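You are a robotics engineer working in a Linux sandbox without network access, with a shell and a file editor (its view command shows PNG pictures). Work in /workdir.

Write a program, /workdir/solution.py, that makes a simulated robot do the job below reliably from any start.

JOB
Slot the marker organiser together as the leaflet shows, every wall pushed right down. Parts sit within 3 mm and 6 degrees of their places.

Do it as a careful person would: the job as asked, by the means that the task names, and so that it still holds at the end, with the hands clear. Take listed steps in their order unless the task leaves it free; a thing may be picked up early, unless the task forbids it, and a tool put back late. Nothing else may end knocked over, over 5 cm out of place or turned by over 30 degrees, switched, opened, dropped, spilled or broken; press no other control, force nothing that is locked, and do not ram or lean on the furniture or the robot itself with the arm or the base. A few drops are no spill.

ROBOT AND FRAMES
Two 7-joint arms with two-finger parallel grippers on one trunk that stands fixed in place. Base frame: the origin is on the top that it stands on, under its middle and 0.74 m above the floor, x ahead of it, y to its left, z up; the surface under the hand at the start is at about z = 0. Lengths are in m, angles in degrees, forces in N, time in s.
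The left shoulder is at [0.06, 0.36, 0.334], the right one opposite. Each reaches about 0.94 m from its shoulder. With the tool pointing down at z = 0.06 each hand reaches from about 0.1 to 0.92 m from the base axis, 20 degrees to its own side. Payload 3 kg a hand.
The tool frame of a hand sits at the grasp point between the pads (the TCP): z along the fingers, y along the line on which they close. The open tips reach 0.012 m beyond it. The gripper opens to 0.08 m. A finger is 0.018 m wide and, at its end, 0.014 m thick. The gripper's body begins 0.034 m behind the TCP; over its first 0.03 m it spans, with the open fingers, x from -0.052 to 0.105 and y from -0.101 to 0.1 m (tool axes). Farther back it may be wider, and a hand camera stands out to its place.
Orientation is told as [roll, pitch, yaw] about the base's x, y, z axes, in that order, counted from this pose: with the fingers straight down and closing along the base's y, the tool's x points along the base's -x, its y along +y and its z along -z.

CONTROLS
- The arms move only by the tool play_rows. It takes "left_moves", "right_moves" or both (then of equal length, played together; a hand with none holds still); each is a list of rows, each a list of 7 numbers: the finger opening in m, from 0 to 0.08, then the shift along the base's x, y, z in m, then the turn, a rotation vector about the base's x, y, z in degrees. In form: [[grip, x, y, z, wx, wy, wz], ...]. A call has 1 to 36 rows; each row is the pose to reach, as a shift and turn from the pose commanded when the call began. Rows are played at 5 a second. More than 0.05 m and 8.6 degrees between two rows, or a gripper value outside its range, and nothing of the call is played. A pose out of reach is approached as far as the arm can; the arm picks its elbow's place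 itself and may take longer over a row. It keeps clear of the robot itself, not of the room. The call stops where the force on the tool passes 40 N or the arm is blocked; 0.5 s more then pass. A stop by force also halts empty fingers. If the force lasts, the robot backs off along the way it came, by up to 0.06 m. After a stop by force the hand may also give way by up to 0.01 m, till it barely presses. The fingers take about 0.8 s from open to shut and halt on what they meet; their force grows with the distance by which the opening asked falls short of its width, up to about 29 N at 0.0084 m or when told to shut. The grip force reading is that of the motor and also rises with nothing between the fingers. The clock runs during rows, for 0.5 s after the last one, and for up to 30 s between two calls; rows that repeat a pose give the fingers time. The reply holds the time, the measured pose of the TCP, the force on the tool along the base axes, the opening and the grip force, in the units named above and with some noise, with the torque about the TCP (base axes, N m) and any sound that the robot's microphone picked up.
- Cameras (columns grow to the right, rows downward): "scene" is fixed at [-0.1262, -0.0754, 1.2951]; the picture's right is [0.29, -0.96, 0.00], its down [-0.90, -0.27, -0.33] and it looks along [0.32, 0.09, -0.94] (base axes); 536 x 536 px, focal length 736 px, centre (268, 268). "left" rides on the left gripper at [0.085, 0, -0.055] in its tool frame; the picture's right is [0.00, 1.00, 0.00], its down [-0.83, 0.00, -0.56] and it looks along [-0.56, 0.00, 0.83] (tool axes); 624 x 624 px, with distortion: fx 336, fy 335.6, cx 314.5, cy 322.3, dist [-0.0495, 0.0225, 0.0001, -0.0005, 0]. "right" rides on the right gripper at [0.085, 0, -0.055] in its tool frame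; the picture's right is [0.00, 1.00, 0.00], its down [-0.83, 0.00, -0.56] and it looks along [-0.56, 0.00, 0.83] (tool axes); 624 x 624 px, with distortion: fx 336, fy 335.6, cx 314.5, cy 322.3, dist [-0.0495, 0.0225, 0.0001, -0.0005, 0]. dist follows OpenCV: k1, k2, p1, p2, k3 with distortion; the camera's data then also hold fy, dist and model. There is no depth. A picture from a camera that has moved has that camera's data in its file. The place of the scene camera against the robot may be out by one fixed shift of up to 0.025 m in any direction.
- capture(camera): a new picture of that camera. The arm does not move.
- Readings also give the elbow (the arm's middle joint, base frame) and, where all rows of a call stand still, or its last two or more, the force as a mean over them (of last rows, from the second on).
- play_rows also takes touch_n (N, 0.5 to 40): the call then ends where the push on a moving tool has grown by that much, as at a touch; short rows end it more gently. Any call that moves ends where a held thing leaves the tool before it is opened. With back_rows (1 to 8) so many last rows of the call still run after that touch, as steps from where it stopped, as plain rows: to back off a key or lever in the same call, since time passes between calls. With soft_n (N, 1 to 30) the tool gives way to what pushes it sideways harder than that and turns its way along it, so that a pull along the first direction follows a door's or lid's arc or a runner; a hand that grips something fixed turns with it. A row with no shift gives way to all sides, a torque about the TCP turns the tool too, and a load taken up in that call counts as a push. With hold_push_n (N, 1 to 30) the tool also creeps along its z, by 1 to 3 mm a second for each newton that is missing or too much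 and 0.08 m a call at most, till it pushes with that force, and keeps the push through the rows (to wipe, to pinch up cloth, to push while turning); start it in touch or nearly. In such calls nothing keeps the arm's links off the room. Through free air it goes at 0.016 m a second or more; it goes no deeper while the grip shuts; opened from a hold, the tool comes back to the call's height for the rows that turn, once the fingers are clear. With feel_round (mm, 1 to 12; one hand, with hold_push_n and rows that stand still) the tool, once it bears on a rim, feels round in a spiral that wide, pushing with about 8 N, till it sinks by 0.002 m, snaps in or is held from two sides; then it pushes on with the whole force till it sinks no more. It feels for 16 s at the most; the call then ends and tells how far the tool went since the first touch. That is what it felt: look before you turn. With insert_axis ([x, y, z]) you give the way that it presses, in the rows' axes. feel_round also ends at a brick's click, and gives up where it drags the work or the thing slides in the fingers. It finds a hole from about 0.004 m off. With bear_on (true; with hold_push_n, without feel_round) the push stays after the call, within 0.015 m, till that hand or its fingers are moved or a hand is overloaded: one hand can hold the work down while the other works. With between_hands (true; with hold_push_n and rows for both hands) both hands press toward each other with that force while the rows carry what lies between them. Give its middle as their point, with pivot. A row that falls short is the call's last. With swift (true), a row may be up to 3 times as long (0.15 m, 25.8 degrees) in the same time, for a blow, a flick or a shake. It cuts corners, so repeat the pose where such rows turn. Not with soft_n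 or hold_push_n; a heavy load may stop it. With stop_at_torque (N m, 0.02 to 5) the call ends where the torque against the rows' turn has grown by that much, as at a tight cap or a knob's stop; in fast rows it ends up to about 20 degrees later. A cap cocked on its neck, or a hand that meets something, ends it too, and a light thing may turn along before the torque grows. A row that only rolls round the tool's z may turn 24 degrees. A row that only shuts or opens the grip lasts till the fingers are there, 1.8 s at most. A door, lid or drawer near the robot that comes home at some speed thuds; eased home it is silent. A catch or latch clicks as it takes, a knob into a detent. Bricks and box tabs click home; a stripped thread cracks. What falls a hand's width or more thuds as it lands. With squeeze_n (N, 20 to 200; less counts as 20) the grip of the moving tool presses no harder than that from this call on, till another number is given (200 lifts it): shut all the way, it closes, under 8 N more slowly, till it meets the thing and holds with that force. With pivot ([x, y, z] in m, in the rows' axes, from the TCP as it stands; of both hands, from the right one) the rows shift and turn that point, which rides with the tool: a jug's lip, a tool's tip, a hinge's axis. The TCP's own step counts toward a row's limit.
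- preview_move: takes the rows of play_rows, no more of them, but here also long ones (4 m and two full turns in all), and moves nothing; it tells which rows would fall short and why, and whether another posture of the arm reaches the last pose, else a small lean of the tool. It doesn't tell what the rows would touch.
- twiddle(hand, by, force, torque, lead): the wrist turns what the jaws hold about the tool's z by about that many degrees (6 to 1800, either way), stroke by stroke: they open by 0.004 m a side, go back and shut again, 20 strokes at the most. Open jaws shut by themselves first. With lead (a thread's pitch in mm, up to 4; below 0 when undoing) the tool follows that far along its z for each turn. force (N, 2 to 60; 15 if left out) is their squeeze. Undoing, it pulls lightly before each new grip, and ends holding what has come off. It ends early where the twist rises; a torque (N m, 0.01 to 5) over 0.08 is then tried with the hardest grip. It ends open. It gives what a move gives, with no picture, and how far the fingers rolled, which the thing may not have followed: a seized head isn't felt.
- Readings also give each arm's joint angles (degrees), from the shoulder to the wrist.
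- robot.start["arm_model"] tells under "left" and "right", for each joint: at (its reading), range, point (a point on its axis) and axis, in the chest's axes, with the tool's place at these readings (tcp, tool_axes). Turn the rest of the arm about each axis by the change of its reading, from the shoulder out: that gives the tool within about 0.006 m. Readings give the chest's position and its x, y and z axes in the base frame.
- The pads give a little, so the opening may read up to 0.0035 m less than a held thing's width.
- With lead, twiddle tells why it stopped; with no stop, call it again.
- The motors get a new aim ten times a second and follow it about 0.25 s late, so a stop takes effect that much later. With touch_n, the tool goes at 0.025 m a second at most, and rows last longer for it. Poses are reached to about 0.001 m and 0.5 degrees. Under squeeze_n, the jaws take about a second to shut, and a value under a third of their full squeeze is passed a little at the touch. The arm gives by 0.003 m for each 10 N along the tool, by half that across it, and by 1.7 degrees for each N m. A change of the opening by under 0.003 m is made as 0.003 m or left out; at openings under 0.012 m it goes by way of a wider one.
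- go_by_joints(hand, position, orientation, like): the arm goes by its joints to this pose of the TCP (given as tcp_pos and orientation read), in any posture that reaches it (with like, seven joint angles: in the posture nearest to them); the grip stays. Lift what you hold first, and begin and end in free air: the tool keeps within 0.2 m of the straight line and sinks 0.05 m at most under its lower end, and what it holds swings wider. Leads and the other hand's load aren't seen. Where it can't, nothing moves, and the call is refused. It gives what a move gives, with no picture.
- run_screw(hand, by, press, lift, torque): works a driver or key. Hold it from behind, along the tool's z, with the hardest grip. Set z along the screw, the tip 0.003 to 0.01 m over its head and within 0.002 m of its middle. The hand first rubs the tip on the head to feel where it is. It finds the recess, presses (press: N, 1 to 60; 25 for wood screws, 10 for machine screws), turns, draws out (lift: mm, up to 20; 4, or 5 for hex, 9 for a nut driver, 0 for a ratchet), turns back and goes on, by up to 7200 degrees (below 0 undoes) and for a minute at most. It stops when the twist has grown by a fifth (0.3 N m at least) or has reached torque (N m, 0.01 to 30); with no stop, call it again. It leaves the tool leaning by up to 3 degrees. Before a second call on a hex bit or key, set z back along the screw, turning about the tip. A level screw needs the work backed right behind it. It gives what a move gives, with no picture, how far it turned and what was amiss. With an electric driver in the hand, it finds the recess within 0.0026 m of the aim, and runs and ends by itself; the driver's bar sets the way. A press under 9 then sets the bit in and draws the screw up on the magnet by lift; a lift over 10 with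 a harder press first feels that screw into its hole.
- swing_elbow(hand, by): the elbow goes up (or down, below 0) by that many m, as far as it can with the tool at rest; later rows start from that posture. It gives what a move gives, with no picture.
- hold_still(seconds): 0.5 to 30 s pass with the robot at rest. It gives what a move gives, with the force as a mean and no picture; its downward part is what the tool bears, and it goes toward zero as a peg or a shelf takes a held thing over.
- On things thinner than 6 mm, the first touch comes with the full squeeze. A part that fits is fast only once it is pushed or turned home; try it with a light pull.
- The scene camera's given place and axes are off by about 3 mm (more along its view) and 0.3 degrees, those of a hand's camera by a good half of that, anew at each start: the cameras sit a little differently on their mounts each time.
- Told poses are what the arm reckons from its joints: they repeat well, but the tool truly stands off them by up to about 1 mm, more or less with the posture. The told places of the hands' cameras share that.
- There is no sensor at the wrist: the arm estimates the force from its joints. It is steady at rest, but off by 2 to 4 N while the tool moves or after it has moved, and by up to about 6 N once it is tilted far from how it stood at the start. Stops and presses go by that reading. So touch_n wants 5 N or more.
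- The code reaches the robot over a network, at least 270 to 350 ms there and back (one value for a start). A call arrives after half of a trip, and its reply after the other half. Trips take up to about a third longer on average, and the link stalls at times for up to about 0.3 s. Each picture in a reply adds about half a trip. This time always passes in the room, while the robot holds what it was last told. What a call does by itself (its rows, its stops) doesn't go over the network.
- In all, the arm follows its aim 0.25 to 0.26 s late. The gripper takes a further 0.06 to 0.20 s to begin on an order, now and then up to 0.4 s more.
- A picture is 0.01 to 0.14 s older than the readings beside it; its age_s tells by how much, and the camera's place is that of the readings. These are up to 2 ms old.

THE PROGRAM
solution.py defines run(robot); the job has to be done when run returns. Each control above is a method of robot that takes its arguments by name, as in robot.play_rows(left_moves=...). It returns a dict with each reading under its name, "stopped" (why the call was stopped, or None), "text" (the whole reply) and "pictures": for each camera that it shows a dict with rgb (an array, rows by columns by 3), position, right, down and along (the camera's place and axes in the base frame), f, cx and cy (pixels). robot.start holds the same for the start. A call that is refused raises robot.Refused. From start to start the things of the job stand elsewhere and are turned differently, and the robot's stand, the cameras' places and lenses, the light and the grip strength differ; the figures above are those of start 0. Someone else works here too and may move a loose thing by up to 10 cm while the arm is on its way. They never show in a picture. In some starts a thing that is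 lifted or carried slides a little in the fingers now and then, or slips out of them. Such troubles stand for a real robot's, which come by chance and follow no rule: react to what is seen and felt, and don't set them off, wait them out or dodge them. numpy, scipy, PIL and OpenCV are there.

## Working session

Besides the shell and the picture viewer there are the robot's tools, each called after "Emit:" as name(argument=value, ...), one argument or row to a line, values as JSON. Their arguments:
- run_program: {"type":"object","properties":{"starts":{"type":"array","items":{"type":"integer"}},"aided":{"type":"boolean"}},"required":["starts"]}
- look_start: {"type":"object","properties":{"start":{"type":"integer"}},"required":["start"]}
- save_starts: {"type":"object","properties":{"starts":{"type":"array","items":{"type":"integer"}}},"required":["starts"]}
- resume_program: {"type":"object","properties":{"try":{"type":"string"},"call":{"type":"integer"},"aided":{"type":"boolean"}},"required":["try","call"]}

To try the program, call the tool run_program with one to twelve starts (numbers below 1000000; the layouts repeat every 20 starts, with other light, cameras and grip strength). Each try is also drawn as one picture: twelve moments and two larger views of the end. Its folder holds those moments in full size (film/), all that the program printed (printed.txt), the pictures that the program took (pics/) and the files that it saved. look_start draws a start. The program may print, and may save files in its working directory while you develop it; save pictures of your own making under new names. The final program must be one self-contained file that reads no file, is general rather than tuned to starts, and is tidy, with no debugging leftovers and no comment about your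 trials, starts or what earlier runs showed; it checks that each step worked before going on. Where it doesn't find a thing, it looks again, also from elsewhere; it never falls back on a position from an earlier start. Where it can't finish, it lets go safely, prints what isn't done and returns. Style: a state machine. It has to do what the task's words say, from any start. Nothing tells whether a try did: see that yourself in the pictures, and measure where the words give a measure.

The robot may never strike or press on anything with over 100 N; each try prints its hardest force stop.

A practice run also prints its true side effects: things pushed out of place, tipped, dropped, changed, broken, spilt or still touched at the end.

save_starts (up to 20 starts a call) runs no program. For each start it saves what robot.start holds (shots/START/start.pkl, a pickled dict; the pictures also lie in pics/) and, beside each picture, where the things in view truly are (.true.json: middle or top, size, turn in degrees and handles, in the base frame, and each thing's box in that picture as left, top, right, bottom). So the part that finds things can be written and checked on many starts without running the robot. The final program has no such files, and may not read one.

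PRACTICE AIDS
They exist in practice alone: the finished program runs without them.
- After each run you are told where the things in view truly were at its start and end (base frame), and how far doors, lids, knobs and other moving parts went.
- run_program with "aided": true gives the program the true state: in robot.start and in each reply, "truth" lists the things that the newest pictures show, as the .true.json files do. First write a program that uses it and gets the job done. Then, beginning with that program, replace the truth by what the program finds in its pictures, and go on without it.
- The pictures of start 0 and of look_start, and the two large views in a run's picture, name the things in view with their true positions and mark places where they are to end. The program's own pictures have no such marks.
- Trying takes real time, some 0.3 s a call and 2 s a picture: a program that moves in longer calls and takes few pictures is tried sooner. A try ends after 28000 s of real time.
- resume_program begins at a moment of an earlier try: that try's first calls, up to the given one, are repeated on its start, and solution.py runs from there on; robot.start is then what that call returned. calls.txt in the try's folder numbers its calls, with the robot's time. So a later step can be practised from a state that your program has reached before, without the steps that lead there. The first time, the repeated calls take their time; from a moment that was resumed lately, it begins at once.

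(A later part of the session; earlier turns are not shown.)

```bash
cd /workdir; cat src/g_crew.py src/h_plan.py
```

```text
# ---------------------------------------------------------------- getting about

Grasp = collections.namedtuple("Grasp", "pose opening cost")
APPROACH, SLACK_GRIP = 0.07, 0.014
TIGHT, SCANT = 2.5 * MM, 0.5 * MM


def face_grasp(x, z, side, depth, slant, flip, skew=0):
    """The tool's pose in a wall's frame, with the pads on its faces over the edge at (x, z)."""
    return frame((x, 0, z), pitch=side) @ frame(-Z * depth, roll=skew, pitch=slant) @ tool_pose((0, 0, 0), flip)


def top_grasps(wall):
    """Grasps over the top edge, best over where the wall meets resistance: its middle, or at first its tall end."""
    places = (0, 18, -18, 54, -54, 78, -78)
    if wall.is_cross:
        places = (0,) if wall.is_in else (40, 0, -40)
    return [Grasp(face_grasp(x * MM, wall.height(x * MM), 0, depth * MM, slant, flip), SLACK_GRIP,
                  abs(x - places[0]) / 30 + abs(slant) / 15 + (11 - depth) / 8)
            for x, depth, slant, flip in itertools.product(places, (11, 7, 4, 2), range(-44, 45, 11), (0, 180))]


def rim_grasps(wall):
    """Grasps all round the rim of a wall that has fallen, also with the pads askew to its faces."""
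    end, lean = wall.shape.high[0], np.sign(wall.pose[2, 1])
    rim = [(x, z, side) for x in (0, 0.045, -0.045, end - 0.007, 0.007 - end) for z, side in ((wall.height(x), 0), (0, 180))]
    rim += [(x, wall.height(x) * share, 90 * np.sign(x)) for x in (end, -end) for share in (0.25, 0.5, 0.75)]
    return [Grasp(face_grasp(x, z, side, depth * MM, slant, flip, -skew * lean), 0.018 + skew * 0.3 * MM,
                  1 + abs(x) / 0.05 + abs(slant) / 30 + (8 - depth) / 6 + (skew / 12) ** 2)
            for (x, z, side), depth, slant, flip, skew
            in itertools.product(rim, (8, 2), (0, 25, -25, 50, -50), (0, 180), (0, 12, 24, 34))]


def edge_grasps(wall):
    """Grasps across a lying wall from its foot to its top edge, also askew with one finger deeper than the other."""
    up, grasps = np.sign(wall.pose[2, 1]), []
    places = (0, -40, -10, 10) if wall.is_cross else (54, -54, 18, -18)
    for x, beyond, flip, skew in itertools.product(places, (5, 2, -0.7), (0, 180), (0, 6, -6, 12, -12)):
        height = wall.height(x * MM)
        across = Z * np.copysign(height / 2, skew)
        edge = frame((x * MM, 0, height / 2), pitch=-wall.slope / 2 / DEG) @ frame(-across)
        middle = edge @ frame(roll=skew * up) @ frame(across + Y * up * (10 - beyond) * MM)
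        if height < 0.078:
            grasps.append(Grasp(middle @ frame(roll=-90 * up) @ tool_pose((0, 0, 0), flip), min(height + 0.012, 0.08),
                                3 + (5 - beyond) / 5 + abs(skew) / 12))
    return grasps


def drag_grasps(wall):
    """Poses with the tips of the fingers on a lying wall, best upright, near its middle and level with each other."""
    normal, grasps = wall.pose[:3, 1] * np.sign(wall.pose[2, 1]), []
    yaw = np.arctan2(wall.pose[1, 0], wall.pose[0, 0]) / DEG
    for x, share, turn, slant in itertools.product((0, 20, -20, 45, -45), (0.4, 0.25, 0.6), (90, -90, 0, 180), (0, 20, -20)):
        pose = frame(carry(wall.pose, (x * MM, 0, wall.height(x * MM) * share)), pitch=slant, yaw=yaw + turn) @ DOWN
        tips = normal @ pose[:3, :3]
        rise = (2 * MM + np.abs(tips[:2]) @ (9 * MM, 21 * MM)) / -tips[2]
        grasps.append(Grasp(inv(wall.pose) @ backed(pose, rise + 12 * MM), SLACK_GRIP,
                            abs(x) / 20 + 5 * abs(share - 0.4) + abs(slant) / 20 + rise / (4 * MM)))
    return grasps


def end_grasps(wall):
    """Grasps over the upper part of either end, with the camera on top."""
    return [Grasp(face_grasp(end * wall.shape.high[0], wall.height(0) - 14 * MM, 90 * end, 2 * MM, -slant * end,
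                             90 - 90 * end), 0.03, slant / 15)
            for slant, end in itertools.product((5, 15, 25), (1, -1))]


def press_grasps(wall):
    """Poses with the tips of the open fingers on the top edge, one to either side of its middle."""
    edge = frame(Z * wall.height(0), pitch=-wall.slope / DEG)
    return [Grasp(edge @ tool_pose(Z * 12 * MM, yaw), 0.07 if wall.is_cross else 0.08, 0) for yaw in (90, -90)]


def is_across(hold):
    """Whether a hold is by a wall's edges rather than by its faces."""
    return bool(abs(hold[1, 1]) < 0.7)


def squared(hold):
    """A hold as it is once the fingers have shut."""
    return inv(clamped(inv(hold))[0])


def meeting_poses(holds, place):
    """Poses of a wall at a place, in which a left and a right hand that hold it each lean to their own side."""
    across = unit(carry(holds[0], FLANGE) - carry(holds[1], FLANGE))
    down = sum(hold[:3, 2] - 0.2 * hold[:3, 0] for hold in holds)
    up = unit(across * (down @ across) - down)
    pose = np.eye(4)
    pose[:3, :3] = [np.cross(across, up), across, up]
    pose = pose @ frame(-(holds[0][:3, 3] + holds[1][:3, 3]) / 2)
    return [frame(place, pitch=pitch, yaw=yaw) @ pose for pitch in (0, -25, 25) for yaw in (0, 20, -20)]


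class Crew:
    """Both hands, moving clear of what is on the bench."""

    def __init__(self, robot, bench):
        self.robot, self.bench, self.readings = robot, bench, robot.start
        self.hands = left, right = Hand(self, "left"), Hand(self, "right")
        left.other, right.other = right, left

    def load(self, hand):
        return next((wall for wall in self.bench.walls if wall.host is hand), None)

    def points(self, hand, opening):
        load = self.load(hand)
        return np.vstack([hand_points(opening)] + ([carry(load.local, load.points)] if load else []))

    def has_room(self, points, poses, gap, without=(), besides=()):
        """Whether points that ride on a tool keep a gap from the bench, the robot's feet and further solids."""
        solids = self.bench.solids(*without) + list(besides)
        posts = [((0, 0), 0.07)] + [(hand.shoulder[:2], 0.094) for hand in self.hands]
        for pose in poses:
            placed = carry(pose, points)
            if clearance(placed, solids) < gap or any(
                    np.linalg.norm(placed[:, :2] - post, axis=1).min() < radius + gap for post, radius in posts):
                return False
        return True

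    def can_look_from(self, hand, pose):
        return hand.strain(pose) < 0.97 and self.has_room(hand_points(0.08), [pose], 0.02, (),
                                                          hand_solids(hand.other.pose, hand.other.opening))

    def overpass(self, hand, goal):
        """The lowest way across, from over the hand to over a goal, that keeps well clear."""
        load = self.load(hand)
        points, solids, gap = self.points(hand, hand.grip), self.bench.solids(load), 0.018 if load else 0.035
        for level in min(hand.pose[2, 3], goal[2, 3]) + np.arange(0, 0.3, 0.02):
            way = [raised(hand.pose, level), raised(goal, level)]
            across = hand.path(way, 0.02)[len(hand.path(way[:1], 0.02)) - 1:]
            if all(clearance(carry(pose, points), solids, gap) >= gap for pose in across):
                break
        return way

    def travel(self, hand, goal):
        hand.go(*self.overpass(hand, goal), goal, step=0.02 if self.load(hand) else 0.04, free=True)

    def withdraw(self, hand):
        """Back an empty hand out from among things, the way it went in."""
        if not self.has_room(hand_points(hand.grip), [hand.pose], 0.015):
            if hand.grip < SLACK_GRIP:
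                hand.set_grip(max(SLACK_GRIP, min(hand.opening + 0.008, 0.08)))
            hand.play(hand.path([backed(hand.pose, APPROACH)], 0.02))

    def set_down(self, hand):
        """Put a held wall back where it came from, or else on a free part of the board."""
        wall = self.load(hand)
        points = carry(wall.pose, wall.points)
        foot = np.r_[points.mean(0)[:2], points[:, 2].min() - (MAT + 3) * MM]
        options = [(wall.taken_from @ inv(wall.local), hand_points(SLACK_GRIP))]
        options += [(shifted(hand.pose, carry(self.bench.board.pose, (x, y, 0)) - foot), self.points(hand, SLACK_GRIP))
                    for x in (0, 0.09, -0.09) for y in np.linspace(-0.24, 0.24, 13)]
        for pose, riders in options:
            if hand.strain(pose) < 1 and self.has_room(riders, [pose], SCANT, [wall]):
                hand.go(*self.overpass(hand, pose), shifted(pose, Z * 0.03), step=0.02, free=True)
                hand.play(hand.path([shifted(pose, -Z * 3 * MM)], 0.01), touch_n=6)
                wall.put(wall.pose)
                return self.withdraw(hand)
        raise Trouble(f"there is no room to set the {wall.name} down")

    def park(self, hand):
        if not hand.near(hand.rest, 0.03, 10):
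            self.travel(hand, hand.rest)
        hand.untwist()

    def tour(self, hand, target, sights):
        """Pictures of a target from those of the sights (azimuth, elevation, distance) that a hand can get to."""
        views = []
        for sight in sights:
            poses = (viewpoint(target, *sight, spin=spin) for spin in (0, 25, -25))
            pose = next((pose for pose in poses if self.can_look_from(hand, pose)), None)
            if pose is not None:
                hand.grip = 0.08
                hand.play(hand.path([*self.overpass(hand, pose), pose]), free=True)
                views.append(hand.look())
        return views

    def watch(self, hand, target, azimuth, elevation):
        """Bring a hand's camera to where it sees a target from the hand's own side."""
        hand.grip = 0.08
        for turn, rise, distance in sorted(itertools.product((0, -10, 10, -20, -30), (0, 10, 20), (0.3, 0.34)),
                                           key=lambda change: abs(change[0]) + change[1] + 300 * change[2]):
            pose = viewpoint(target, (azimuth + turn) * hand.outward, elevation + rise, distance, 25)
            if self.can_look_from(hand, pose) and hand.reaches(*self.overpass(hand, pose), pose):
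                return self.travel(hand, pose)
        raise Trouble(f"the {hand.side} hand has nowhere to watch from")


# ---------------------------------------------------------------- choosing hands and grasps

Plan = collections.namedtuple("Plan", "hand wall grasp")
Meeting = collections.namedtuple("Meeting", "pose grasp")


class Planner:
    """Works out which hand takes a wall, and how, so that it can be brought to its seat."""

    def __init__(self, crew):
        self.crew, self.bench = crew, crew.bench

    def tool_at(self, wall, hold, height):
        """Where the tool is when a wall, held in a given way, is at a height over its seat."""
        return self.bench.base.pose @ frame(Z * height) @ wall.seat @ hold

    def needs_helper(self, wall):
        return wall.is_cross and not self.bench.braced

    def can_take(self, hand, wall, grasp, gap, besides=()):
        poses = [backed(wall.pose @ grasp.pose, way) for way in (0, 0.003, 0.02, 0.045, APPROACH)]
        points, without = hand_points(grasp.opening), [wall] * is_across(grasp.pose)
        if is_across(grasp.pose) and not self.crew.has_room(points, [poses.pop(0)], 0.3 * MM, without):
            return False
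        return (poses[0][2, 2] < 0.1 and hand.strain(poses[0]) < 1 and hand.strain(poses[-1]) < 1
                and self.crew.has_room(points, poses, gap, without, besides))

    def can_insert(self, hand, wall, hold, gap):
        poses = [self.tool_at(wall, hold, height) for height in (0, 0.02, 0.11)]
        return (not is_across(hold) and poses[0][2, 2] < -0.68 and max(map(hand.strain, poses)) < 1
                and self.crew.has_room(hand_points(SLACK_GRIP), poses, gap, [wall])
                and (not self.needs_helper(wall) or self.steadying_grasp(hand.other, wall, hold) is not None))

    def inserting_grasps(self, hand, wall):
        """Grasps with which a hand can insert a wall, the best first."""
        grasps = sorted(top_grasps(wall), key=lambda grasp: grasp.cost)
        for gap in (TIGHT, SCANT):
            yield from (grasp for grasp in grasps if self.can_insert(hand, wall, grasp.pose, gap))

    def steadying_grasp(self, helper, wall, hold):
        """A grasp on the rear wall's end, on the helper's side and clear of the hand that holds a cross wall."""
        rear = self.bench.long_walls[0]
        worker = [solid for height in (0, 0.07) for solid in hand_solids(self.tool_at(wall, hold, height), 0.004)]
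        return next((grasp for grasp in end_grasps(rear) if (rear.pose @ grasp.pose)[1, 2] * helper.outward < 0
                     and self.can_take(helper, rear, grasp, TIGHT, worker)), None)

    def meeting(self, giver, wall, hold, grasps):
        """Where and with which of the grasps the other hand can take a wall over, or None."""
        taker, place = giver.other, carry(self.bench.base.pose, (0.06, 0, 0.24))
        giving = [solid for opening in (0.004, 0.08) for solid in hand_solids(hold, opening)]
        for grasp in grasps:
            way = [backed(grasp.pose, distance) for distance in (0, 0.03, 0.06, 0.1)]
            if all(clearance(carry(pose, hand_points(grasp.opening)), giving, floor=-1) > 6 * MM for pose in way):
                holds = [hold, grasp.pose][::int(giver.outward)]
                for pose in meeting_poses(holds, place):
                    if all(hand.strain(pose @ tool) < 0.9 and hand.distrust(pose @ tool) < 1
                           and self.crew.has_room(hand_points(0.08), [pose @ tool], 0.015, [wall])
                           for hand, tool in ((giver, hold), (taker, grasp.pose), (taker, way[-1]))):
                        return Meeting(pose, grasp)
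        return None

    def previewed(self, hand, wall, grasp, onward):
        """Whether the robot itself expects to reach a grasp and the poses that follow it."""
        pose = wall.pose @ grasp.pose
        over = backed(pose, APPROACH)
        return hand.reaches(*self.crew.overpass(hand, over), over, pose, *onward)

    def pressing(self, wall):
        """The easiest plan to press a wall down, or None."""
        options = [(hand, grasp, self.tool_at(wall, grasp.pose, 0))
                   for hand in self.crew.hands for grasp in press_grasps(wall)]
        for hand, grasp, pose in sorted(options, key=lambda option: option[0].strain(option[2]) + option[0].distrust(option[2])):
            over = shifted(pose, Z * APPROACH)
            if (self.crew.has_room(hand_points(grasp.opening), [shifted(pose, Z * 6 * MM), over], SCANT, [wall])
                    and hand.reaches(*self.crew.overpass(hand, over), over, pose)):
                return Plan(hand, wall, grasp)
        return None

    def resting(self, wall, pose):
        """Where a wall comes to lie flat, on the rails or on the mat, when it is slid to a pose; or None."""
        bench, middle, normal = self.bench, wall.points.mean(0), pose[:3, 1]
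        flat = nudge(np.r_[0, 0, 0, shortest_turn(normal, Z * np.sign(normal[2]))]) @ pose @ frame(middle)
        for level, supports in ((MAT + RAIL_HEIGHT, bench.rails), (MAT, [bench.board])):
            flat[:3, 3] = *carry(pose, middle)[:2], (level + 2) * MM
            points = carry(flat, wall.points - middle)
            borne = np.min([thing.shape.distance(carry(inv(thing.pose), points)) for thing in supports], 0) < 3.5 * MM
            if borne.any() and clearance(points, bench.solids(wall, *supports)) > 2 * MM:
                hull = cv2.convexHull(np.float32(points[borne, :2] / MM))
                if cv2.pointPolygonTest(hull, tuple(flat[:2, 3] / MM), True) > 8:
                    return flat @ frame(-middle)
        return pose if abs(normal[2]) > 0.96 and pose[2, 3] < 0.03 and clearance(
            carry(pose, wall.points), bench.solids(wall, bench.board, *bench.rails)) > 2 * MM else None

    def slides(self, wall):
        """The shifts that bring a lying wall to where it can be taken. First come the shortest that may fall short."""
        bench, start = self.bench, wall.pose
        points = carry(start, wall.points)
        solids = bench.solids(wall, bench.board, *bench.rails * bool(points[:, 2].max() > (MAT + RAIL_HEIGHT) * MM))
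        room = min(clearance(points, solids), 0) - 1 * MM

        def shift(angle, distance):
            return (bench.board.pose @ frame(yaw=angle))[:3, 0] * distance * MM

        @functools.cache
        def is_free(angle, distance):
            return distance < 2 or (is_free(angle, distance - 2)
                                    and clearance(points + shift(angle, distance), solids) > room)

        @functools.cache
        def is_useful(angle, distance):
            wall.put(self.resting(wall, shifted(start, shift(angle, distance))))
            useful = wall.local is not None and self.best([wall], edge_grasps, [TIGHT]) is not None
            wall.put(start)
            return useful

        for spare, distance, angle in itertools.product((16, 8, 0), range(16, 130, 8), range(0, 360, 45)):
            if is_free(angle, distance) and is_useful(angle, distance) and is_useful(angle, distance - spare):
                yield shift(angle, distance)

    def dragging(self, wall):
        """A plan and a shift to slide a lying wall to where it can be taken, or at least part of the way; or None."""
        plans = sorted((Plan(hand, wall, grasp) for grasp in drag_grasps(wall) for hand in self.crew.hands),
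                       key=lambda plan: plan.grasp.cost + plan.hand.distrust(wall.pose @ plan.grasp.pose))
        for shift in self.slides(wall):
            for share, (hand, _, grasp) in itertools.product((1, 0.7, 0.45), plans):
                way = [shifted(wall.pose @ grasp.pose, part) for part in np.linspace(0, shift * share, 5)]
                if (np.linalg.norm(shift * share) > 0.015 and max(map(hand.strain, way)) < 1
                        and self.crew.has_room(hand_points(grasp.opening), way, SCANT, [wall])
                        and self.can_take(hand, wall, grasp._replace(pose=backed(grasp.pose, 2 * MM)), SCANT)
                        and self.previewed(hand, wall, grasp, [backed(way[0], -0.02), way[-1]])):
                    return Plan(hand, wall, grasp), shift * share
        return None

    def options(self, walls, grasps):
        """Each hand, wall and grasp, with each way round that the wall may go in; the most promising first."""
        options = []
        for wall, hand in itertools.product(walls, self.crew.hands):
            for grasp, way in itertools.product(grasps(wall), wall.ways_round if wall.host is None else [np.eye(4)]):
                pose, seated = wall.pose @ grasp.pose, self.tool_at(wall, way @ grasp.pose, 0)
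                if pose[2, 2] < -0.3 and hand.strain(pose) < 1:
                    cost = (grasp.cost + 2 * np.linalg.norm(pose[:2, 3] - seated[:2, 3]) + 2 * (1 + pose[2, 2])
                            + max(hand.strain(pose), hand.strain(seated), 0.7) - 0.1 * pose[:3, 0] @ seated[:3, 0]
                            + hand.distrust(pose))
                    options.append((cost, hand, wall, grasp, way))
        return [option[1:] for option in sorted(options, key=lambda option: option[0])]

    def best(self, walls, grasps, gaps=(TIGHT, SCANT)):
        """The best plan to take one of the walls, or None. A wall changes hands only if it has to."""
        options = self.options(walls, grasps)
        can_take = functools.cache(lambda i, gap: self.can_take(*options[i][:3], gap))
        taking_over = functools.cache(lambda hand, wall: list(self.inserting_grasps(hand, wall)))
        for direct, gap in itertools.product((True, False), gaps):
            patience = 10 if direct else 30
            for i, (hand, wall, grasp, way) in enumerate(options):
                hold = squared(way @ grasp.pose)
                if not (patience and can_take(i, gap) and (self.can_insert(hand, wall, hold, gap) if direct else not wall.is_in)):
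                    continue
                patience -= 1
                if direct:
                    onward = [self.tool_at(wall, hold, height) for height in (0.12, 0)]
                elif meeting := self.meeting(hand, wall, hold, taking_over(hand.other, wall)):
                    onward = [meeting.pose @ hold]
                else:
                    continue
                if self.previewed(hand, wall, grasp, [shifted(wall.pose @ grasp.pose, Z * 0.12), *onward]):
                    wall.local = wall.local @ way
                    return Plan(hand, wall, grasp._replace(pose=way @ grasp.pose))
        return None
```

```bash
cd /workdir; cat src/i_job.py
```

```text
# ---------------------------------------------------------------- the job

PATIENCE = 8  # troubles with one wall before the job is given up


class Job:
    """The state machine. Each state is a method that gives the next state; any trouble leads to recover."""

    def __init__(self, robot):
        self.bench = Bench()
        self.crew = Crew(robot, self.bench)
        self.planner = Planner(self.crew)
        self.plan = self.shift = self.focus = self.way_back = None
        self.tries = collections.Counter()

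    def run(self):
        state = self.survey
        while state:
            try:
                state = state()
            except Exception as trouble:
                print(f"{state.__name__}: {trouble}")
                state = None if state == self.finish else self.recover

    def is_high(self, wall):
        return wall.end_heights(self.bench.base).max() > SEATED

    def is_engaged(self, wall):
        return wall.end_heights(self.bench.base).mean() < 0.6 * wall.catch

    def is_leaning(self, wall, limit=2.4 * MM):
        """Whether its top edge is off by more than a limit."""
        return abs(wall.lean(self.bench.base)) * wall.height(0) > limit

    def mending(self):
        """The state that presses down a high wall or takes hold of one that is askew, with its plan made; or None."""
        for wall in sorted(self.bench.built[1:], key=lambda wall: (not self.is_leaning(wall, 4 * MM), not self.is_high(wall))):
            caught = not self.is_engaged(wall) and self.tries["press", wall] > self.tries["grip", wall]
            if (caught or self.is_leaning(wall, 4 * MM if self.is_high(wall) else 2.4 * MM)) and self.tries["grip", wall] < 3:
                self.tries["grip", wall] += 1
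                if plan := self.planner.best([wall], top_grasps):
                    self.plan = plan
                    return self.pick
            if self.is_high(wall) and self.tries["press", wall] < 7:
                self.tries["press", wall] += 1
                if plan := self.planner.pressing(wall):
                    self.plan = plan
                    return self.press
        return None

    def meeting(self):
        """Where and how the other hand can take the held wall over, or None."""
        hand, wall, _ = self.plan
        return self.planner.meeting(hand, wall, inv(wall.local), self.planner.inserting_grasps(hand.other, wall))

    def watch(self):
        """Have the other hand's camera look along the wall's place."""
        hand, wall, _ = self.plan
        middle = carry(self.bench.base.pose @ wall.seat, Z * (0.07 if wall.is_cross else 0.03))
        self.crew.watch(hand.other, middle, *((80, 25) if wall.is_cross else (65, 35)))

    def observe(self):
        hand = self.plan.hand
        measure(self.bench, [hand.look(), hand.other.look()], self.crew.load(hand))

    def verify(self, walls, views):
        """Measure the base and what is in it, and make sure that certain walls are among that."""
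        measure(self.bench, views, doubtful=walls)
        for wall in walls:
            share, count = support([wall], views, self.bench.things)
            if share < 0.7 * BORNE_OUT and count > 60:
                raise Trouble(f"the {wall.name} is not in its place")

    def tool_at(self, height, back=0.0):
        """Where the tool has to be for the held wall to be at a height over its seat, and so far back from it."""
        pose = self.planner.tool_at(self.plan.wall, inv(self.plan.wall.local), height)
        return shifted(pose, self.bench.base.pose[:3, 0] * back)

    def grip(self, hand, wall, grasp):
        """Move in from the approach, shut the fingers and check that they hold the wall."""
        pose = wall.pose @ grasp.pose
        hand.go(backed(pose, 0.03), step=0.02)
        if is_across(grasp.pose):
            hand.play(hand.path([backed(pose, -1.5 * MM)], 0.01), touch_n=6)
            if not hand.near(pose):
                raise Trouble(f"the fingers do not get down beside the {wall.name}")
        else:
            hand.go(pose, step=0.02, touch_n=12)
        hand.set_grip(0)
        width = wall.height(grasp.pose[0, 3]) if is_across(grasp.pose) else 4 * MM
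        if not max(2 * MM, width - 8 * MM) < hand.opening < grasp.opening - 1.5 * MM:
            raise Trouble(f"the fingers did not close on the {wall.name}")
        wall.put(wall.pose, hand)
        wall.local = clamped(wall.local)[0]
        self.plan = Plan(hand, wall, grasp)
        hand.tare()

    def survey(self):
        """Find the board, the base and the walls, and how the cameras sit on the hands."""
        crew, bench, again = self.crew, self.bench, self.tries["trouble", 0]
        overviews = []
        for hand in crew.hands:
            hand.go(raised(hand.pose, 0.38), hand.rest, free=True)
        for hand in crew.hands:
            place = 0.38 + 0.02 * again, 0.05 + (0.14 - 0.04 * again) * hand.outward, 0.38 + 0.03 * again
            hand.go(tool_pose(place, 0, (0, 25)), free=True)
            overviews.append(hand.look())
            hand.go(hand.rest, free=True)
        board = find_board(overviews)
        if board is None:
            raise Trouble("the board is not to be seen")
        bench.set_board(board)
        for hand, view in zip(crew.hands, overviews):
            hand.tint = hand.tint * colour_cast(view, bench.board)
        views = [View(view.picture, hand.mount, hand.tint) for hand, view in zip(crew.hands, overviews)]
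        if not find_base(bench, views):
            raise Trouble("the base is not to be seen")
        for hand in crew.hands:
            side, far_end = 90 * hand.outward, carry(bench.board.pose, (-0.02, -0.2 * hand.outward, 0.03))
            views += crew.tour(hand, carry(bench.base.pose, Z * 0.02),
                               [(180, 75, 0.24), (-side, 70, 0.24), (0, 65, 0.24), (side, 70, 0.24)])
            views += crew.tour(hand, far_end, [(side, 80, 0.33), (180, 75, 0.33)])
            crew.park(hand)
        calibrate(bench, views)
        find_walls(bench, views, bench.long_walls + bench.cross_walls, upright=True)
        calibrate(bench, views)
        bench.add_racks()
        self.focus = bench.base.pose[:3, 3]
        return self.choose if len(bench.walls) == len(GROOVES) + len(SLOTS) else self.look_again

    def choose(self):
        """Seat a wall that is not home yet, or else plan the leaflet's next step."""
        bench = self.bench
        for hand in sorted(self.crew.hands, key=lambda hand: hand.opening):
            self.crew.park(hand)
        if state := self.mending():
            return state
        if not bench.due():
            return self.inspect
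        walls = [wall for wall in bench.due() if wall.local is not None]
        fallen = [wall for wall in walls if wall.pose[2, 2] < 0.98]
        self.plan = (self.planner.best(fallen, lambda wall: top_grasps(wall) + rim_grasps(wall) + edge_grasps(wall))
                     or self.planner.best([wall for wall in walls if wall not in fallen], top_grasps))
        if self.plan:
            return self.pick
        for wall in fallen:
            if wall.pose[2, 2] < 0.7 and self.tries["drag", wall] < 5 and (dragging := self.planner.dragging(wall)):
                self.plan, self.shift = dragging
                return self.drag
        raise Trouble(f"there is no way to take the {bench.due()[0].name}")

    def approach(self):
        """Bring the hand over its grasp, and look at the wall from there."""
        hand, wall, grasp = self.plan
        bench = self.bench
        self.focus, hand.grip = carry(wall.pose, wall.points.mean(0)), grasp.opening
        self.crew.travel(hand, backed(wall.pose @ grasp.pose, APPROACH))
        view = hand.look()
        if wall.is_in:
            measure(bench, [view])
        else:
            search(wall, outlines([wall], [view], bench.things, 12), spread((2, 1, 0.3), (1, 0.2, 0.3)))
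            refine([wall], [view], bench.things, {wall: (wall.local, spread((1, 1, 0.3), (0.5, 0.2, 0.5)))})
            if support([wall], [view], bench.things)[0] < BORNE_OUT:
                raise Trouble(f"the {wall.name} is not where it was")
        wall.taken_from = wall.pose

    def drag(self):
        """Slide a fallen wall under two fingertips to where the fingers can get round it."""
        hand, wall, grasp = self.plan
        self.tries["drag", wall] += 1
        self.approach()
        pose = wall.pose @ grasp.pose
        hand.go(backed(pose, 0.01), step=0.02, touch_n=12)
        if not hand.play(hand.path([backed(pose, -10 * MM)], 0.005), touch_n=6):
            raise Trouble(f"the fingers do not get down onto the {wall.name}")
        end = shifted(hand.pose, self.shift)
        hand.play([hand.pose] * 3 + hand.path([end], 0.005) + [end] * 3, hold_push_n=10)
        hand.play(hand.path([backed(hand.pose, APPROACH)], 0.02))
        wall.put(self.planner.resting(wall, shifted(wall.pose, self.shift)))
        self.focus = self.focus + self.shift
        return self.look_again

    def pick(self):
        """Take hold of a wall, either to bring it to its place or to set it right where it is."""
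        hand, wall, grasp = self.plan
        in_base = wall.is_in
        self.approach()
        self.grip(hand, wall, grasp)
        if not in_base:
            return self.bring
        if wall.is_cross:
            return self.lap
        self.watch()
        self.observe()
        return self.seat

    def hand_over(self):
        """Hold the wall out for the other hand to take by its top edge."""
        giver, wall, held_by = self.plan
        taker, meeting = giver.other, self.meeting()
        if meeting is None:
            raise Trouble(f"the other hand cannot take the {wall.name}")
        self.crew.travel(giver, meeting.pose @ inv(wall.local))
        views, taker.grip = [giver.look()], meeting.grasp.opening
        measure_held(self.bench, views, wall)
        for distance in (0.14, 0.08):
            self.crew.travel(taker, backed(wall.pose @ meeting.grasp.pose, distance))
            views.append(taker.look())
            measure_held(self.bench, views, wall)
        self.grip(taker, wall, meeting.grasp)
        giver.set_grip(held_by.opening)
        giver.go(backed(giver.pose, 0.1), step=0.02)
        self.crew.park(giver)
        return self.bring

    def bring(self):
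        """Carry the wall over its place, see that the base is still there, and come down near it."""
        hand, wall, _ = self.plan
        hold = inv(wall.local)
        if not self.planner.can_insert(hand, wall, hold, SCANT):
            if self.meeting():
                return self.hand_over
            if is_across(hold) or hold[2, 2] > -0.6:
                return self.put_back
        top = max(thing.local[2, 3] * (thing.host is not None) + thing.shape.high[2] for thing in self.bench.built)
        self.crew.travel(hand, self.tool_at(top - wall.seat[2, 3] + 0.025))
        self.focus = self.bench.base.pose[:3, 3]
        measure(self.bench, [hand.look()])
        if not wall.is_cross:
            hand.go(self.tool_at(wall.entry + 0.025), step=0.02)
        return self.insert

    def put_back(self):
        """Set down a wall that cannot be brought to its place as it is held."""
        hand, wall, _ = self.plan
        self.crew.set_down(hand)
        self.focus = wall.pose[:3, 3]
        raise Trouble(f"the {wall.name} has to be taken anew")

    def insert(self):
        """Line the wall up over its groove or slots, under both cameras."""
        hand, wall, _ = self.plan
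        self.watch()
        self.observe()
        hand.go(self.tool_at(wall.entry + 12 * MM), self.tool_at(wall.entry + 6 * MM), step=0.02)
        hand.tare()
        self.observe()
        return self.enter if wall.is_cross else self.seat

    def seat(self):
        """Feel for the groove, and push a long wall into it."""
        hand, wall, _ = self.plan
        for _ in range(3):
            if self.is_engaged(wall):
                break
            hand.play([self.tool_at(wall.entry + 2.5 * MM)] * 2)
            hand.lower(self.tool_at(0), wall.entry - 5 * MM, 15, wiggle=True)
            hand.lower(self.tool_at(0), -4 * MM, 18)
            hand.ease()
            self.observe()
        return self.straighten

    def straighten(self):
        """Set a long wall upright in its groove."""
        hand, wall, _ = self.plan
        for _ in range(2):
            if self.is_engaged(wall) and self.is_leaning(wall, 1.5 * MM):
                hand.play([self.tool_at(max(wall.end_heights(self.bench.base).mean(), 0))] * 2)
                hand.lower(self.tool_at(0), -3 * MM, 10)
                hand.ease()
                self.observe()
        if not self.bench.adopt(wall):
            raise Trouble(f"the {wall.name} does not go into its groove")
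        return self.let_go

    def enter(self):
        """Start a cross wall down the slot of the rear wall."""
        hand, wall, _ = self.plan
        hand.go(self.tool_at(wall.entry + 2.5 * MM))
        if hand.lower(self.tool_at(0), wall.entry - 17 * MM, 18) > wall.entry - 13 * MM:
            hand.ease()
            raise Trouble("the cross wall does not enter its slot")
        return self.steady if self.planner.needs_helper(wall) else self.thread

    def steady(self):
        """Keep the rear wall upright between the other hand's fingers, for the push tips it forward."""
        hand, wall, _ = self.plan
        helper, rear = hand.other, self.bench.long_walls[0]
        hand.ease()
        if grasp := self.planner.steadying_grasp(helper, wall, inv(wall.local)):
            pose = self.bench.base.pose @ frame(X * 0.7 * MM) @ rear.seat @ grasp.pose
            away = shifted(backed(pose, 0.1), Z * 0.03)
            way = [helper.pose, raised(away, helper.pose[2, 3]), away, backed(pose, 0.03)]
            helper.grip = grasp.opening
            helper.go(*way[1:3])
            helper.go(way[3], pose, step=0.02)
            helper.set_grip(6 * MM)
            self.way_back = way[::-1]
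        return self.thread

    def thread(self):
        """Pass the cross wall down the slots, and shift the grip to its middle before the front ones drag on it."""
        hand, wall, _ = self.plan
        hand.lower(self.tool_at(0), 2 * LAP, 18)
        hand.ease()
        wall.put(wall.pose, self.bench.base)
        grasp = next((grasp for grasp in self.planner.inserting_grasps(hand, wall)
                      if (wall.pose @ grasp.pose)[:3, 0] @ hand.pose[:3, 0] > 0.7), None)
        if grasp is None:
            return self.let_go
        hand.set_grip(grasp.opening)
        self.grip(hand, wall, grasp)
        return self.lap

    def lap(self):
        """Push the cross wall's own slots over the long walls. Once caught, it is tried further back and forward."""
        hand, wall, _ = self.plan
        caught = wall.end_heights(self.bench.base).mean() < LAP + 5 * MM
        for step in (1, 2, 3, -1, -2, -3, 0) if caught else (0,):
            goal = self.tool_at(0, back=step * 2.5 * MM)
            if step:
                hand.play([raised(goal, hand.pose[2, 3])] * 2)
            hand.lower(goal, LAP + 2 * MM, 18)
            height = hand.lower(goal, LAP - 7 * MM, 18, wiggle=True)
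            if height < LAP - 5 * MM:
                height = hand.lower(goal, -4 * MM, 18)
            hand.ease()
            if height < LAP - 5 * MM:
                break
        wall.host, wall.local = self.bench.base, frame(Z * max(height, 0)) @ wall.seat
        return self.let_go

    def let_go(self):
        """Take the hands off, and see how the wall stands."""
        hand, wall, _ = self.plan
        helper, way, self.way_back = hand.other, self.way_back, None
        hand.set_grip(SLACK_GRIP)
        hand.go(backed(hand.pose, APPROACH), step=0.02)
        if way:
            helper.set_grip(0.03)
            helper.go(*way[:2], step=0.02)
            helper.grip = 0.08
            helper.go(*way[2:])
        elif helper.near(helper.rest, 0.03, 10):
            self.watch()
        self.verify([wall], [hand.look(), helper.look()])
        return self.choose

    def press(self):
        """Push a wall right down with two fingertips on its top edge."""
        hand, wall, grasp = self.plan
        base = self.bench.base
        self.focus, hand.grip = base.pose[:3, 3], grasp.opening
        self.crew.travel(hand, self.planner.tool_at(wall, grasp.pose, wall.end_heights(base).max() + 0.05))
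        self.watch()
        self.observe()
        if not self.is_high(wall):
            return self.choose
        goal = self.planner.tool_at(wall, grasp.pose, 0)
        hand.go(shifted(goal, Z * (wall.end_heights(base).max() + 3 * MM)), step=0.02, touch_n=12)
        hand.tare()
        height = hand.lower(goal, -6 * MM, min(22 + 2 * self.tries["press", wall], 30), wiggle=True)
        wall.local = frame(Z * max(height, 0)) @ wall.seat @ frame(roll=wall.lean(base) / DEG)
        hand.ease()
        hand.go(shifted(hand.pose, Z * 0.05), step=0.02)
        self.verify([wall], [hand.look(), hand.other.look()])
        return self.choose

    def recover(self):
        """Get the hands clear after any trouble, keeping only a wall that is still held in free air."""
        crew, bench = self.crew, self.bench
        step, self.way_back = len(bench.built) - 1, None
        self.tries["trouble", step] += 1
        if self.tries["trouble", step] > PATIENCE + 1:
            return self.finish
        if self.focus is None:
            return self.survey
        for hand in sorted(crew.hands, key=lambda hand: crew.load(hand) is not None):
            wall = crew.load(hand)
            hand.troubles.append(hand.pose)
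            if wall:
                self.focus = carry(wall.pose, wall.points.mean(0))
                if hand.is_empty():
                    wall.put(None)
                elif wall.end_heights(bench.base).mean() > 0.7 * wall.entry or not bench.adopt(wall):
                    if not crew.has_room(carry(wall.local, wall.points), [hand.pose], 0.015, [wall]):
                        hand.go(shifted(hand.pose, Z * 0.03), step=0.01)
                    continue
            crew.withdraw(hand)
        return self.finish if self.tries["trouble", step] > PATIENCE else self.look_again

    def look_again(self):
        """Look round the place of the trouble, and then all over the board, till everything is found."""
        crew, bench = self.crew, self.bench
        free = [hand for hand in crew.hands if not crew.load(hand)]
        places = [np.r_[self.focus[:2], 0.04]] + [carry(bench.board.pose, (0, y, 0.04)) for y in (0, 0.22, -0.22)]
        views, turn = [hand.look() for hand in crew.hands if hand not in free], 15 * sum(self.tries.values())
        for hand in free:
            crew.park(hand)
        for place in places:
            for hand in free:
                side = 90 * hand.outward
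                sights = [(side - 40, 55, 0.32), (side + 40, 55, 0.32)]
                if len(free) > 1:
                    sights += [(180 + turn % 40 - 20, 75, 0.3), (side, 85, 0.3)]
                views += crew.tour(hand, place, sights)
                crew.park(hand)
            if take_stock(bench, views):
                break
        while any(bench.adopt(wall) for wall in bench.due() if wall in bench.loose):
            pass
        if len(free) > 1:
            return self.choose
        self.tries["held", self.plan.wall] += 1
        return self.bring if self.tries["held", self.plan.wall] % 3 else self.put_back

    def inspect(self):
        """Check the finished organiser from both sides and from above."""
        crew, bench, views = self.crew, self.bench, []
        for hand in crew.hands:
            side = 90 * hand.outward
            views += crew.tour(hand, carry(bench.base.pose, Z * 0.06),
                               [(side, 60, 0.26), (0.7 * side, 35, 0.28), (1.7 * side, 65, 0.26)])
            crew.park(hand)
        self.verify(bench.built[1:], views)
        return self.mending() or self.finish

    def finish(self):
        """Put back anything still held, say what is not done and move both hands clear."""
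        crew, bench = self.crew, self.bench
        for wall in bench.long_walls + bench.cross_walls:
            if not wall.is_in:
                print(f"Not done: the {wall.name} is not in the base.")
            elif self.is_high(wall) or self.is_leaning(wall, 5 * MM):
                print(f"Not done: the {wall.name} is not right down and upright.")
        for hand in crew.hands:
            with contextlib.suppress(Trouble, crew.robot.Refused):
                if crew.load(hand) and not hand.is_empty():
                    crew.set_down(hand)
                crew.withdraw(hand)
                crew.park(hand)


def run(robot):
    Job(robot).run()
```

```bash
cd /workdir; cat src/f_find.py; python3 -m pyflakes --version
```

```text
# ---------------------------------------------------------------- finding

BORNE_OUT, CERTAIN = 0.35, 0.6
SEATED = 1.5 * MM
LYING = spread((1, 1, 0.15), (0.01, 0.01, 0.4))


def on_mat(pose):
    return frame((*pose[:2, 3], MAT * MM), yaw=np.arctan2(pose[1, 0], pose[0, 0]) / DEG)


def find_board(views):
    """The board's pose, or None. In a plan view it is an oblong of the mat's colour, with the table's all round it."""
    cell = 3 * MM
    xs, ys = np.meshgrid(np.arange(-0.1, 0.8, cell), np.arange(-0.7, 0.7, cell), indexing="ij")
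    plan = np.stack([xs, ys, np.full_like(xs, MAT * MM)], -1)
    total, count = np.zeros(xs.shape), np.zeros(xs.shape)
    for view in views:
        pixels, seen = view.project(plan)
        total += seen * lookup(np.float32(view.shares["mat"] + 0.3 * view.shares["white"] - view.shares["walnut"]), pixels)
        count += seen
    image, fits = np.float32(total / np.maximum(count, 1)), []
    around = np.dstack(np.mgrid[-125:126, -125:126]) * cell
    for yaw in range(-90, 90):
        beyond = (np.abs(around @ frame(yaw=yaw)[:2, :2]) / MM - np.divide(BOARD, 2)).max(-1)
        bands = [(beyond > inner) & (beyond < outer) for inner, outer in ((-60, -5), (-15, -5), (-5, 10))]
        kernel = sum(sign * band / band.sum() for sign, band in zip((1, 1, -1), bands))
        score = cv2.filter2D(image, -1, np.float32(kernel), borderType=cv2.BORDER_CONSTANT)
        fits.append((score.max(), frame(plan.reshape(-1, 3)[score.argmax()] * [1, 1, 0], yaw=yaw)))
    score, pose = max(fits, key=lambda fit: fit[0])
    return pose if score > 0.45 else None


def colour_cast(view, board):
    """The gains that give the mat its own colour in a view. Of all that is on the board, it is the least red."""
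    points = board.shape.skin(6 * MM)
    pixels, seen = view.project(carry(board.pose, points[points[:, 2] > 0]))
    if seen.sum() < 500:
        raise Trouble("too little of the board is to be seen")
    colours = lookup(cv2.blur(view.rgb, (5, 5)), pixels[seen]) + 1
    hues = colours / colours[:, 1:2]
    hue = np.median(hues[hues[:, 0] < np.percentile(hues[:, 0], 35)], 0)
    gains = PAINTS["mat"][0] / np.median(hues[np.abs(hues - hue).max(1) < 0.08], 0)
    return gains / gains[1]


class Space:
    """A grid of cells over the board, in which pictures vote for a paint."""

    CELL = 4 * MM

    def __init__(self, board, views, margin):
        self.views = views
        corners = carry(board.pose, board.shape.skin(1))
        self.origin, far = np.r_[corners.min(0)[:2] - margin, -self.CELL], np.r_[corners.max(0)[:2] + margin, 0.24]
        cells = np.stack(np.meshgrid(*[np.arange(a, b, self.CELL) for a, b in zip(self.origin, far)], indexing="ij"), -1)
        self.size, self.pixels = np.array(cells.shape[:3]), []
        for view in views:
            pixels, seen = view.project(cells)
            index = np.round(pixels).astype(np.int32) @ np.int32([1, view.rgb.shape[1]])
            self.pixels.append(np.where(seen, index, 0))
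        self.likely = np.where(board.shape.distance(carry(inv(board.pose), cells[:, :, :1])) < 0.02, 1, 0.6)

    def cells(self, points):
        cells = np.round((points - self.origin) / self.CELL).astype(int).clip(0, self.size - 1)
        return tuple(np.moveaxis(cells, -1, 0))

    def marks(self, paint, known):
        """Per view and cell: a paint's share less the background's, and their sum, unless known things account for it."""
        for view, index in zip(self.views, self.pixels):
            own, mat, walnut = (view.shares[name].astype(np.float32) for name in (paint, "mat", "walnut"))
            against = 1.5 * mat * (paint != "mat") + walnut * {"walnut": 0, "birch": 0.6}.get(paint, 1)
            image = np.dstack([own - against, own + against])
            for thing in known:
                if thing.paint == paint:
                    pixels = view.project(carry(thing.pose, thing.points))[0].clip(-2000, 2000)
                    cv2.fillConvexPoly(image, cv2.convexHull(np.int32(np.round(pixels))), (0, 0))
            image = cv2.GaussianBlur(image, (0, 0), 1.2)
            image[0, 0] = 0
            yield np.take(image.reshape(-1, 2), index, 0)

    def votes(self, paint, known=()):
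        """How far the views agree that a cell holds a paint. No room is left where known things are."""
        total = sum(self.marks(paint, known))
        votes = self.likely * total[..., 0] / (total[..., 1] + 1 + 0.15 * len(self.views))
        for thing, side in itertools.product(known, (-3 * MM, 0, 3 * MM)):
            votes[self.cells(carry(thing.pose, thing.points + side * Y))] = -0.5
        return np.pad(votes[1:-1, 1:-1, 1:-1], 1, constant_values=-1)

    def layers(self, paint, known):
        """Like votes, but for each view by itself."""
        return np.stack([np.int8(50 * mark[..., 0]) for mark in self.marks(paint, known)], -1)

    def score(self, terms, turns, places):
        """The mean vote at each term's points, summed over the terms, for many poses.

        Layers count by the area that a sheet takes up in their view, so that it covers all of its paint."""
        turns, score = turns.as_matrix().transpose(0, 2, 1), 0
        for points, votes in terms:
            mean = votes[self.cells(points @ turns + places[:, None])].mean(1, dtype=np.float32)
            if mean.ndim > 1:
                rays = unit(np.array([view.eye[:3, 3] for view in self.views]) - places[:, None])
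                mean = (mean * np.abs(np.einsum("nvj,nj->nv", rays, turns[:, 1]))).mean(1) / 10
            score += mean
        return score

    def best_poses(self, terms, upright, count=3000):
        """Poses with many votes, best first. They are sown where the first term's paint is and climb from there."""
        points, votes = terms[0]
        middle = points.mean(0)
        terms = [(points - middle, votes) for points, votes in terms]
        free = np.array([1, 1, 0, 0, 0, 1] if upright else [1] * 6)
        chance = np.maximum(votes, 0).ravel().astype(float) ** 4 + 1e-12
        cells = np.transpose(np.unravel_index(RNG.choice(chance.size, count, p=chance / chance.sum()), self.size))
        turns = Rotation.from_rotvec(RNG.uniform(-np.pi, np.pi, (count, 3)) * free[3:])
        places = self.origin + cells * self.CELL - turns.apply(terms[0][0][RNG.integers(len(points), size=count)]) / 2
        if upright:
            places[:, 2] = MAT * MM + middle[2]
        score = self.score(terms, turns, places)
        for size in (1, 0.7, 0.45, 0.25, 0.12):
            for _ in range(14):
                steps = RNG.normal(size=(len(score), 6)) * spread(14, 14) * free * size * RNG.random((len(score), 6))
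                tried = Rotation.from_rotvec(steps[:, 3:]) * turns
                new = self.score(terms, tried, places + steps[:, :3])
                steps *= (new > score)[:, None]
                turns, places = Rotation.from_rotvec(steps[:, 3:]) * turns, places + steps[:, :3]
                score = np.maximum(score, new)
            order = np.argsort(-score)[:len(score) // 2]
            turns, places, score = turns[order], places[order], score[order]
        return [nudge(np.r_[place, turn]) @ frame(-middle) for place, turn in zip(places, turns.as_rotvec())]


def choose_pose(thing, parts, poses, views, bench, sigma):
    """Put a thing at the one of several rough poses that the edges bear out best. Gives their support."""
    trials = []
    for pose in poses:
        thing.put(pose)
        middle, scene = (thing.shape.low + thing.shape.high) / 2, bench.things
        for reach, size in ((14, 1), (6, 0.3)):
            search(thing, outlines(parts, views, scene, reach), sigma * size, middle)
        refine(parts, views, scene, {thing: (thing.local, sigma * 0.3)})
        share, count = support(parts, views, scene)
        share *= bench.has_place_for(thing)
        trials.append(((share - 0.3) * count, share * (count > 30), thing.local))
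    _, share, thing.local = max(trials, key=lambda trial: trial[0])
    return share


def distinct(poses, points, count):
    """The first few poses that put the points in clearly different places."""
    kept = []
    for pose in poses:
        if all(np.abs(carry(pose, points).mean(0) - carry(other, points).mean(0)).max() > 12 * MM
               or abs(pose[:3, 1] @ other[:3, 1]) < 0.97 for other in kept):
            kept.append(pose)
    return kept[:count]


def find_base(bench, views):
    """Find the base, with the walls that are in it. True if the pictures bear it out."""
    space, base = Space(bench.board, views, 0.06), bench.base
    top = np.array([(x, y, BASE_HEIGHT) for x in range(-60, 80, 15) for y in range(-90, 91, 15)]) * MM
    ring = Prism.box((-96, 96), (-110, 110), (0, 1)).skin(12 * MM)
    ring = ring[(ring[:, 2] == 0) & (base.shape.distance(ring) > 8 * MM)]
    terms = [(top, space.votes("walnut")), (ring, space.votes("mat")),
             (bench.label.shape.skin(8 * MM), space.votes("white"))]
    terms += [(carry(wall.local, wall.shape.inside(12 * MM)), space.votes(wall.paint))
              for wall in bench.built[1:] if not wall.is_cross]
    poses = distinct(space.best_poses(terms, upright=True), top, 2)
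    poses += [pose @ frame(yaw=180) for pose in poses]
    return choose_pose(base, bench.built + [bench.label], poses, views, bench, LYING * 4) > BORNE_OUT


def rough_poses(space, wall, known, upright, count):
    """Poses at which a wall's paint forms a thin upright sheet, or else at which the wall covers most of it."""
    points = wall.shape.inside(12 * MM)
    votes = space.votes(wall.paint, known)
    if upright:
        term = np.vstack([points[::3] + 14 * MM * Y, points[1::3] - 14 * MM * Y]), -0.4 * np.maximum(votes, 0)
    else:
        term = points, space.layers(wall.paint, known)
    return distinct(space.best_poses([(points, votes), term], upright), points, count)


def look_alikes(wall, poses, upright):
    """The poses, each with the ways round that look much the same."""
    bisector = frame(Z * wall.height(0) / 2, pitch=-wall.slope / 2 / DEG)
    flips = [np.eye(4)] + [frame(yaw=180)] * wall.is_cross
    flips += [flip @ bisector @ frame(roll=180) @ inv(bisector) for flip in flips if not upright]
    return [pose @ flip for pose in poses for flip in flips]


def find_walls(bench, views, walls, upright, guesses=()):
    """Find loose walls, first all by colour and then each by its edges. Those not borne out are left without a pose."""
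    space = Space(bench.board, views, 0.02 if upright else 0.12)
    sigma = spread((6, 2, 0.5), (2, 0.3, 1.5)) if upright else spread((6, 3, 5), (5, 3, 3))
    for wall in walls:
        wall.put(None)
    for count in (1 if upright else 2, 4):
        rough = {}
        for wall in [wall for wall in walls if wall.local is None]:
            rough[wall] = rough_poses(space, wall, bench.walls + bench.rails, upright, count)
            wall.put(rough[wall][0])
        for wall, poses in rough.items():
            share = choose_pose(wall, [wall], [*look_alikes(wall, poses, upright), *guesses], views, bench, sigma)
            if not upright:
                share = choose_pose(wall, [wall], look_alikes(wall, [wall.pose], upright), views, bench, sigma * 0.3)
            if share < BORNE_OUT:
                wall.put(None)


def calibrate(bench, views):
    """Correct the cameras' mounts, and the poses of all that is known, so that the views agree."""
    parts = bench.built + [bench.label] + bench.loose
    priors = {bench.base: (on_mat(bench.base.pose), LYING)}
    for mount in {view.mount for view in views}:
        own = [view for view in views if view.mount is mount]
        search(mount, outlines(parts, own, bench.things, 10), spread((2, 2, 3), 0.2))
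        priors[mount] = (np.eye(4), spread((2, 2, 4), 0.2))
    priors.update({wall: (wall.local, spread((1, 1, 0.5), (1, 0.3, 0.5))) for wall in bench.loose})
    priors.update({view.slack: (np.eye(4), spread(0.3, 0.04)) for view in views})
    refine(parts, views, bench.things, priors, (5, 3, 3))


def clamped(local):
    """A wall's pose in a hand as the pads allow it, and how freely it may slide from there."""
    normal = local[:3, 1]
    if abs(normal[1]) < 0.7:
        return local, spread((3, 2, 1), (3, 2, 6))
    local = nudge(np.r_[0, 0, 0, shortest_turn(normal, Y * np.sign(normal[1]))]) @ local
    return shifted(local, -Y * local[1, 3]), spread((3, 0.1, 3), (0.1, 3, 0.1))


def slotted(wall):
    """A wall's pose in the base as its groove or slots allow it, and how freely it may move from there."""
    raised_up = np.abs(wall.end_heights(wall.host)).max() > SEATED
    play = [0, 0, raised_up, not wall.is_cross, raised_up, 0]
    return (wall.seat @ nudge(between(wall.seat, wall.local) * play),
            spread((0.5, 0.1, 2), (0.3 if wall.is_cross else 3, 1, 0.05)))


def follow(wall, allowed, views, scene, guesses=()):
    """Look for a wall round where it is thought to be, and at further guesses. It has moved only if the edges say so."""
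    def trial(bonus=0.0):
        share, count = support([wall], views, scene)
        return (share - 0.3) * count + bonus * (count + 50), wall.local

    before, freedom, held = wall.local, allowed()[1], isinstance(wall.host, Hand)
    trials = [trial(bonus=0.08)]
    for reach, size in ((30, 1.5), (8, 0.3)):
        search(wall, outlines([wall], views, scene, reach), freedom * size, inv(before)[:3, 3] * held)
    for wall.local in [wall.local, *guesses]:
        refine([wall], views, scene, {wall: (wall.local, freedom)})
        trials.append(trial())
    wall.local = max(trials, key=lambda scored: scored[0])[1]
    return wall.local is not before


def measure(bench, views, held=None, doubtful=()):
    """Follow the base, the walls in it and a held wall. The first view is the reference for the others.

    Doubtful walls, and those thought to be high, are looked for at all the heights at which they may stick."""
    base, scene, fixed = bench.base, bench.things, bench.built + [bench.label]
    base.put(on_mat(base.pose))
    search(base, outlines(fixed, views[:1], scene, 20), LYING * 2.5)
    priors = {base: (on_mat(base.pose), LYING * 3), views[0].slack: (np.eye(4), spread(0.5, 0.08))}
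    for view in views[1:]:
        search(view.slack, outlines(fixed, [view], scene, 8), spread(1.5, 0.1))
        priors[view.slack] = (np.eye(4), spread(1, 0.15))
    allowed = {wall: functools.partial(slotted, wall) for wall in bench.built[1:]}
    if held:
        allowed[held] = lambda: clamped(held.local)
    for wall in allowed:
        wall.local, freedom = allowed[wall]()
        priors[wall] = wall.local, np.maximum(freedom * [0.15, 1, 0.15, 0.3, 0.1, 1], spread(0.1, 0.05))
    parts = fixed + [held] * bool(held)
    refine(parts, views, scene, priors, (6, 4))
    for wall in allowed:
        unsure = wall.is_in and (wall in doubtful or wall.end_heights(base).max() > SEATED)
        guesses = [frame(Z * height) @ wall.seat for height in np.arange(0, wall.catch + MM, 4 * MM) if unsure]
        if len(views) > 1 and follow(wall, allowed[wall], views, scene, guesses):
            priors[wall] = allowed[wall]()
    refine(parts, views, scene, priors, (3, 3))
    if support(fixed, views, scene)[0] < BORNE_OUT:
        raise Trouble("the base is not where it was")
    if held and support([held], views, scene)[0] < BORNE_OUT:
        raise Trouble(f"the {held.name} is not in the hand as expected")


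def measure_held(bench, views, held):
    """Follow a held wall, from the holding hand's view and from others."""
    follow(held, lambda: clamped(held.local), views, bench.things)
    priors = {held: clamped(held.local)} | {view.slack: (np.eye(4), spread(0.5, 0.08)) for view in views}
    refine([held], views, bench.things, priors, (5, 3, 3))
    if support([held], views, bench.things)[0] < BORNE_OUT:
        raise Trouble(f"the {held.name} is not in the hand as expected")


def find_again(bench, views, wall):
    """Look for a wall where it was, where it came from and where it was bound for, and then all over the board."""
    host, share = wall.host, 0
    astray = wall.taken_from is not None and host is None
    if wall.local is not None:
        if not astray and support([wall], views, bench.things)[1] < 35 * len(views):
            return
        wall.last_seen = wall.pose
    guesses = [] if wall.last_seen is None else [wall.last_seen]
    if wall.taken_from is not None and not isinstance(host, Hand):
        guesses += [bench.base.pose @ wall.seat] + [wall.taken_from] * astray
    if guesses:
        share = choose_pose(wall, [wall], guesses, views, bench, spread((2, 1.5, 1), (2, 1, 0.7)))
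    if share < (CERTAIN if astray else BORNE_OUT):
        host, guesses = None if host is bench.base else host, [wall.pose] if guesses else []
        for upright in (True, False) if wall.taken_from is None else (False,):
            find_walls(bench, views, [wall], upright, guesses)
            if wall.local is not None:
                break
    if wall.local is not None:
        wall.put(wall.pose, host)
    if isinstance(host, Hand) and (wall.local is None or wall.shape.distance(inv(wall.local)[:3, 3]) > 0.015):
        wall.put(wall.last_seen, host)


def take_stock(bench, views):
    """Check all that is known against new pictures, first the walls last handled. True if nothing is missing."""
    base, parts = bench.base, bench.built + [bench.label]
    before = base.pose
    if choose_pose(base, parts, [on_mat(before)], views, bench, LYING * 3) < BORNE_OUT and not find_base(bench, views):
        base.put(before)
        return False
    refine(parts + bench.loose, views, bench.things, {view.slack: (np.eye(4), spread(0.7, 0.1)) for view in views})
    walls = sorted(bench.long_walls + bench.cross_walls, key=lambda wall: wall.taken_from is None or wall.is_in)
    for wall in walls:
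        find_again(bench, views, wall)
    return all(wall.local is not None for wall in walls)
python3.13: No module named pyflakes
```

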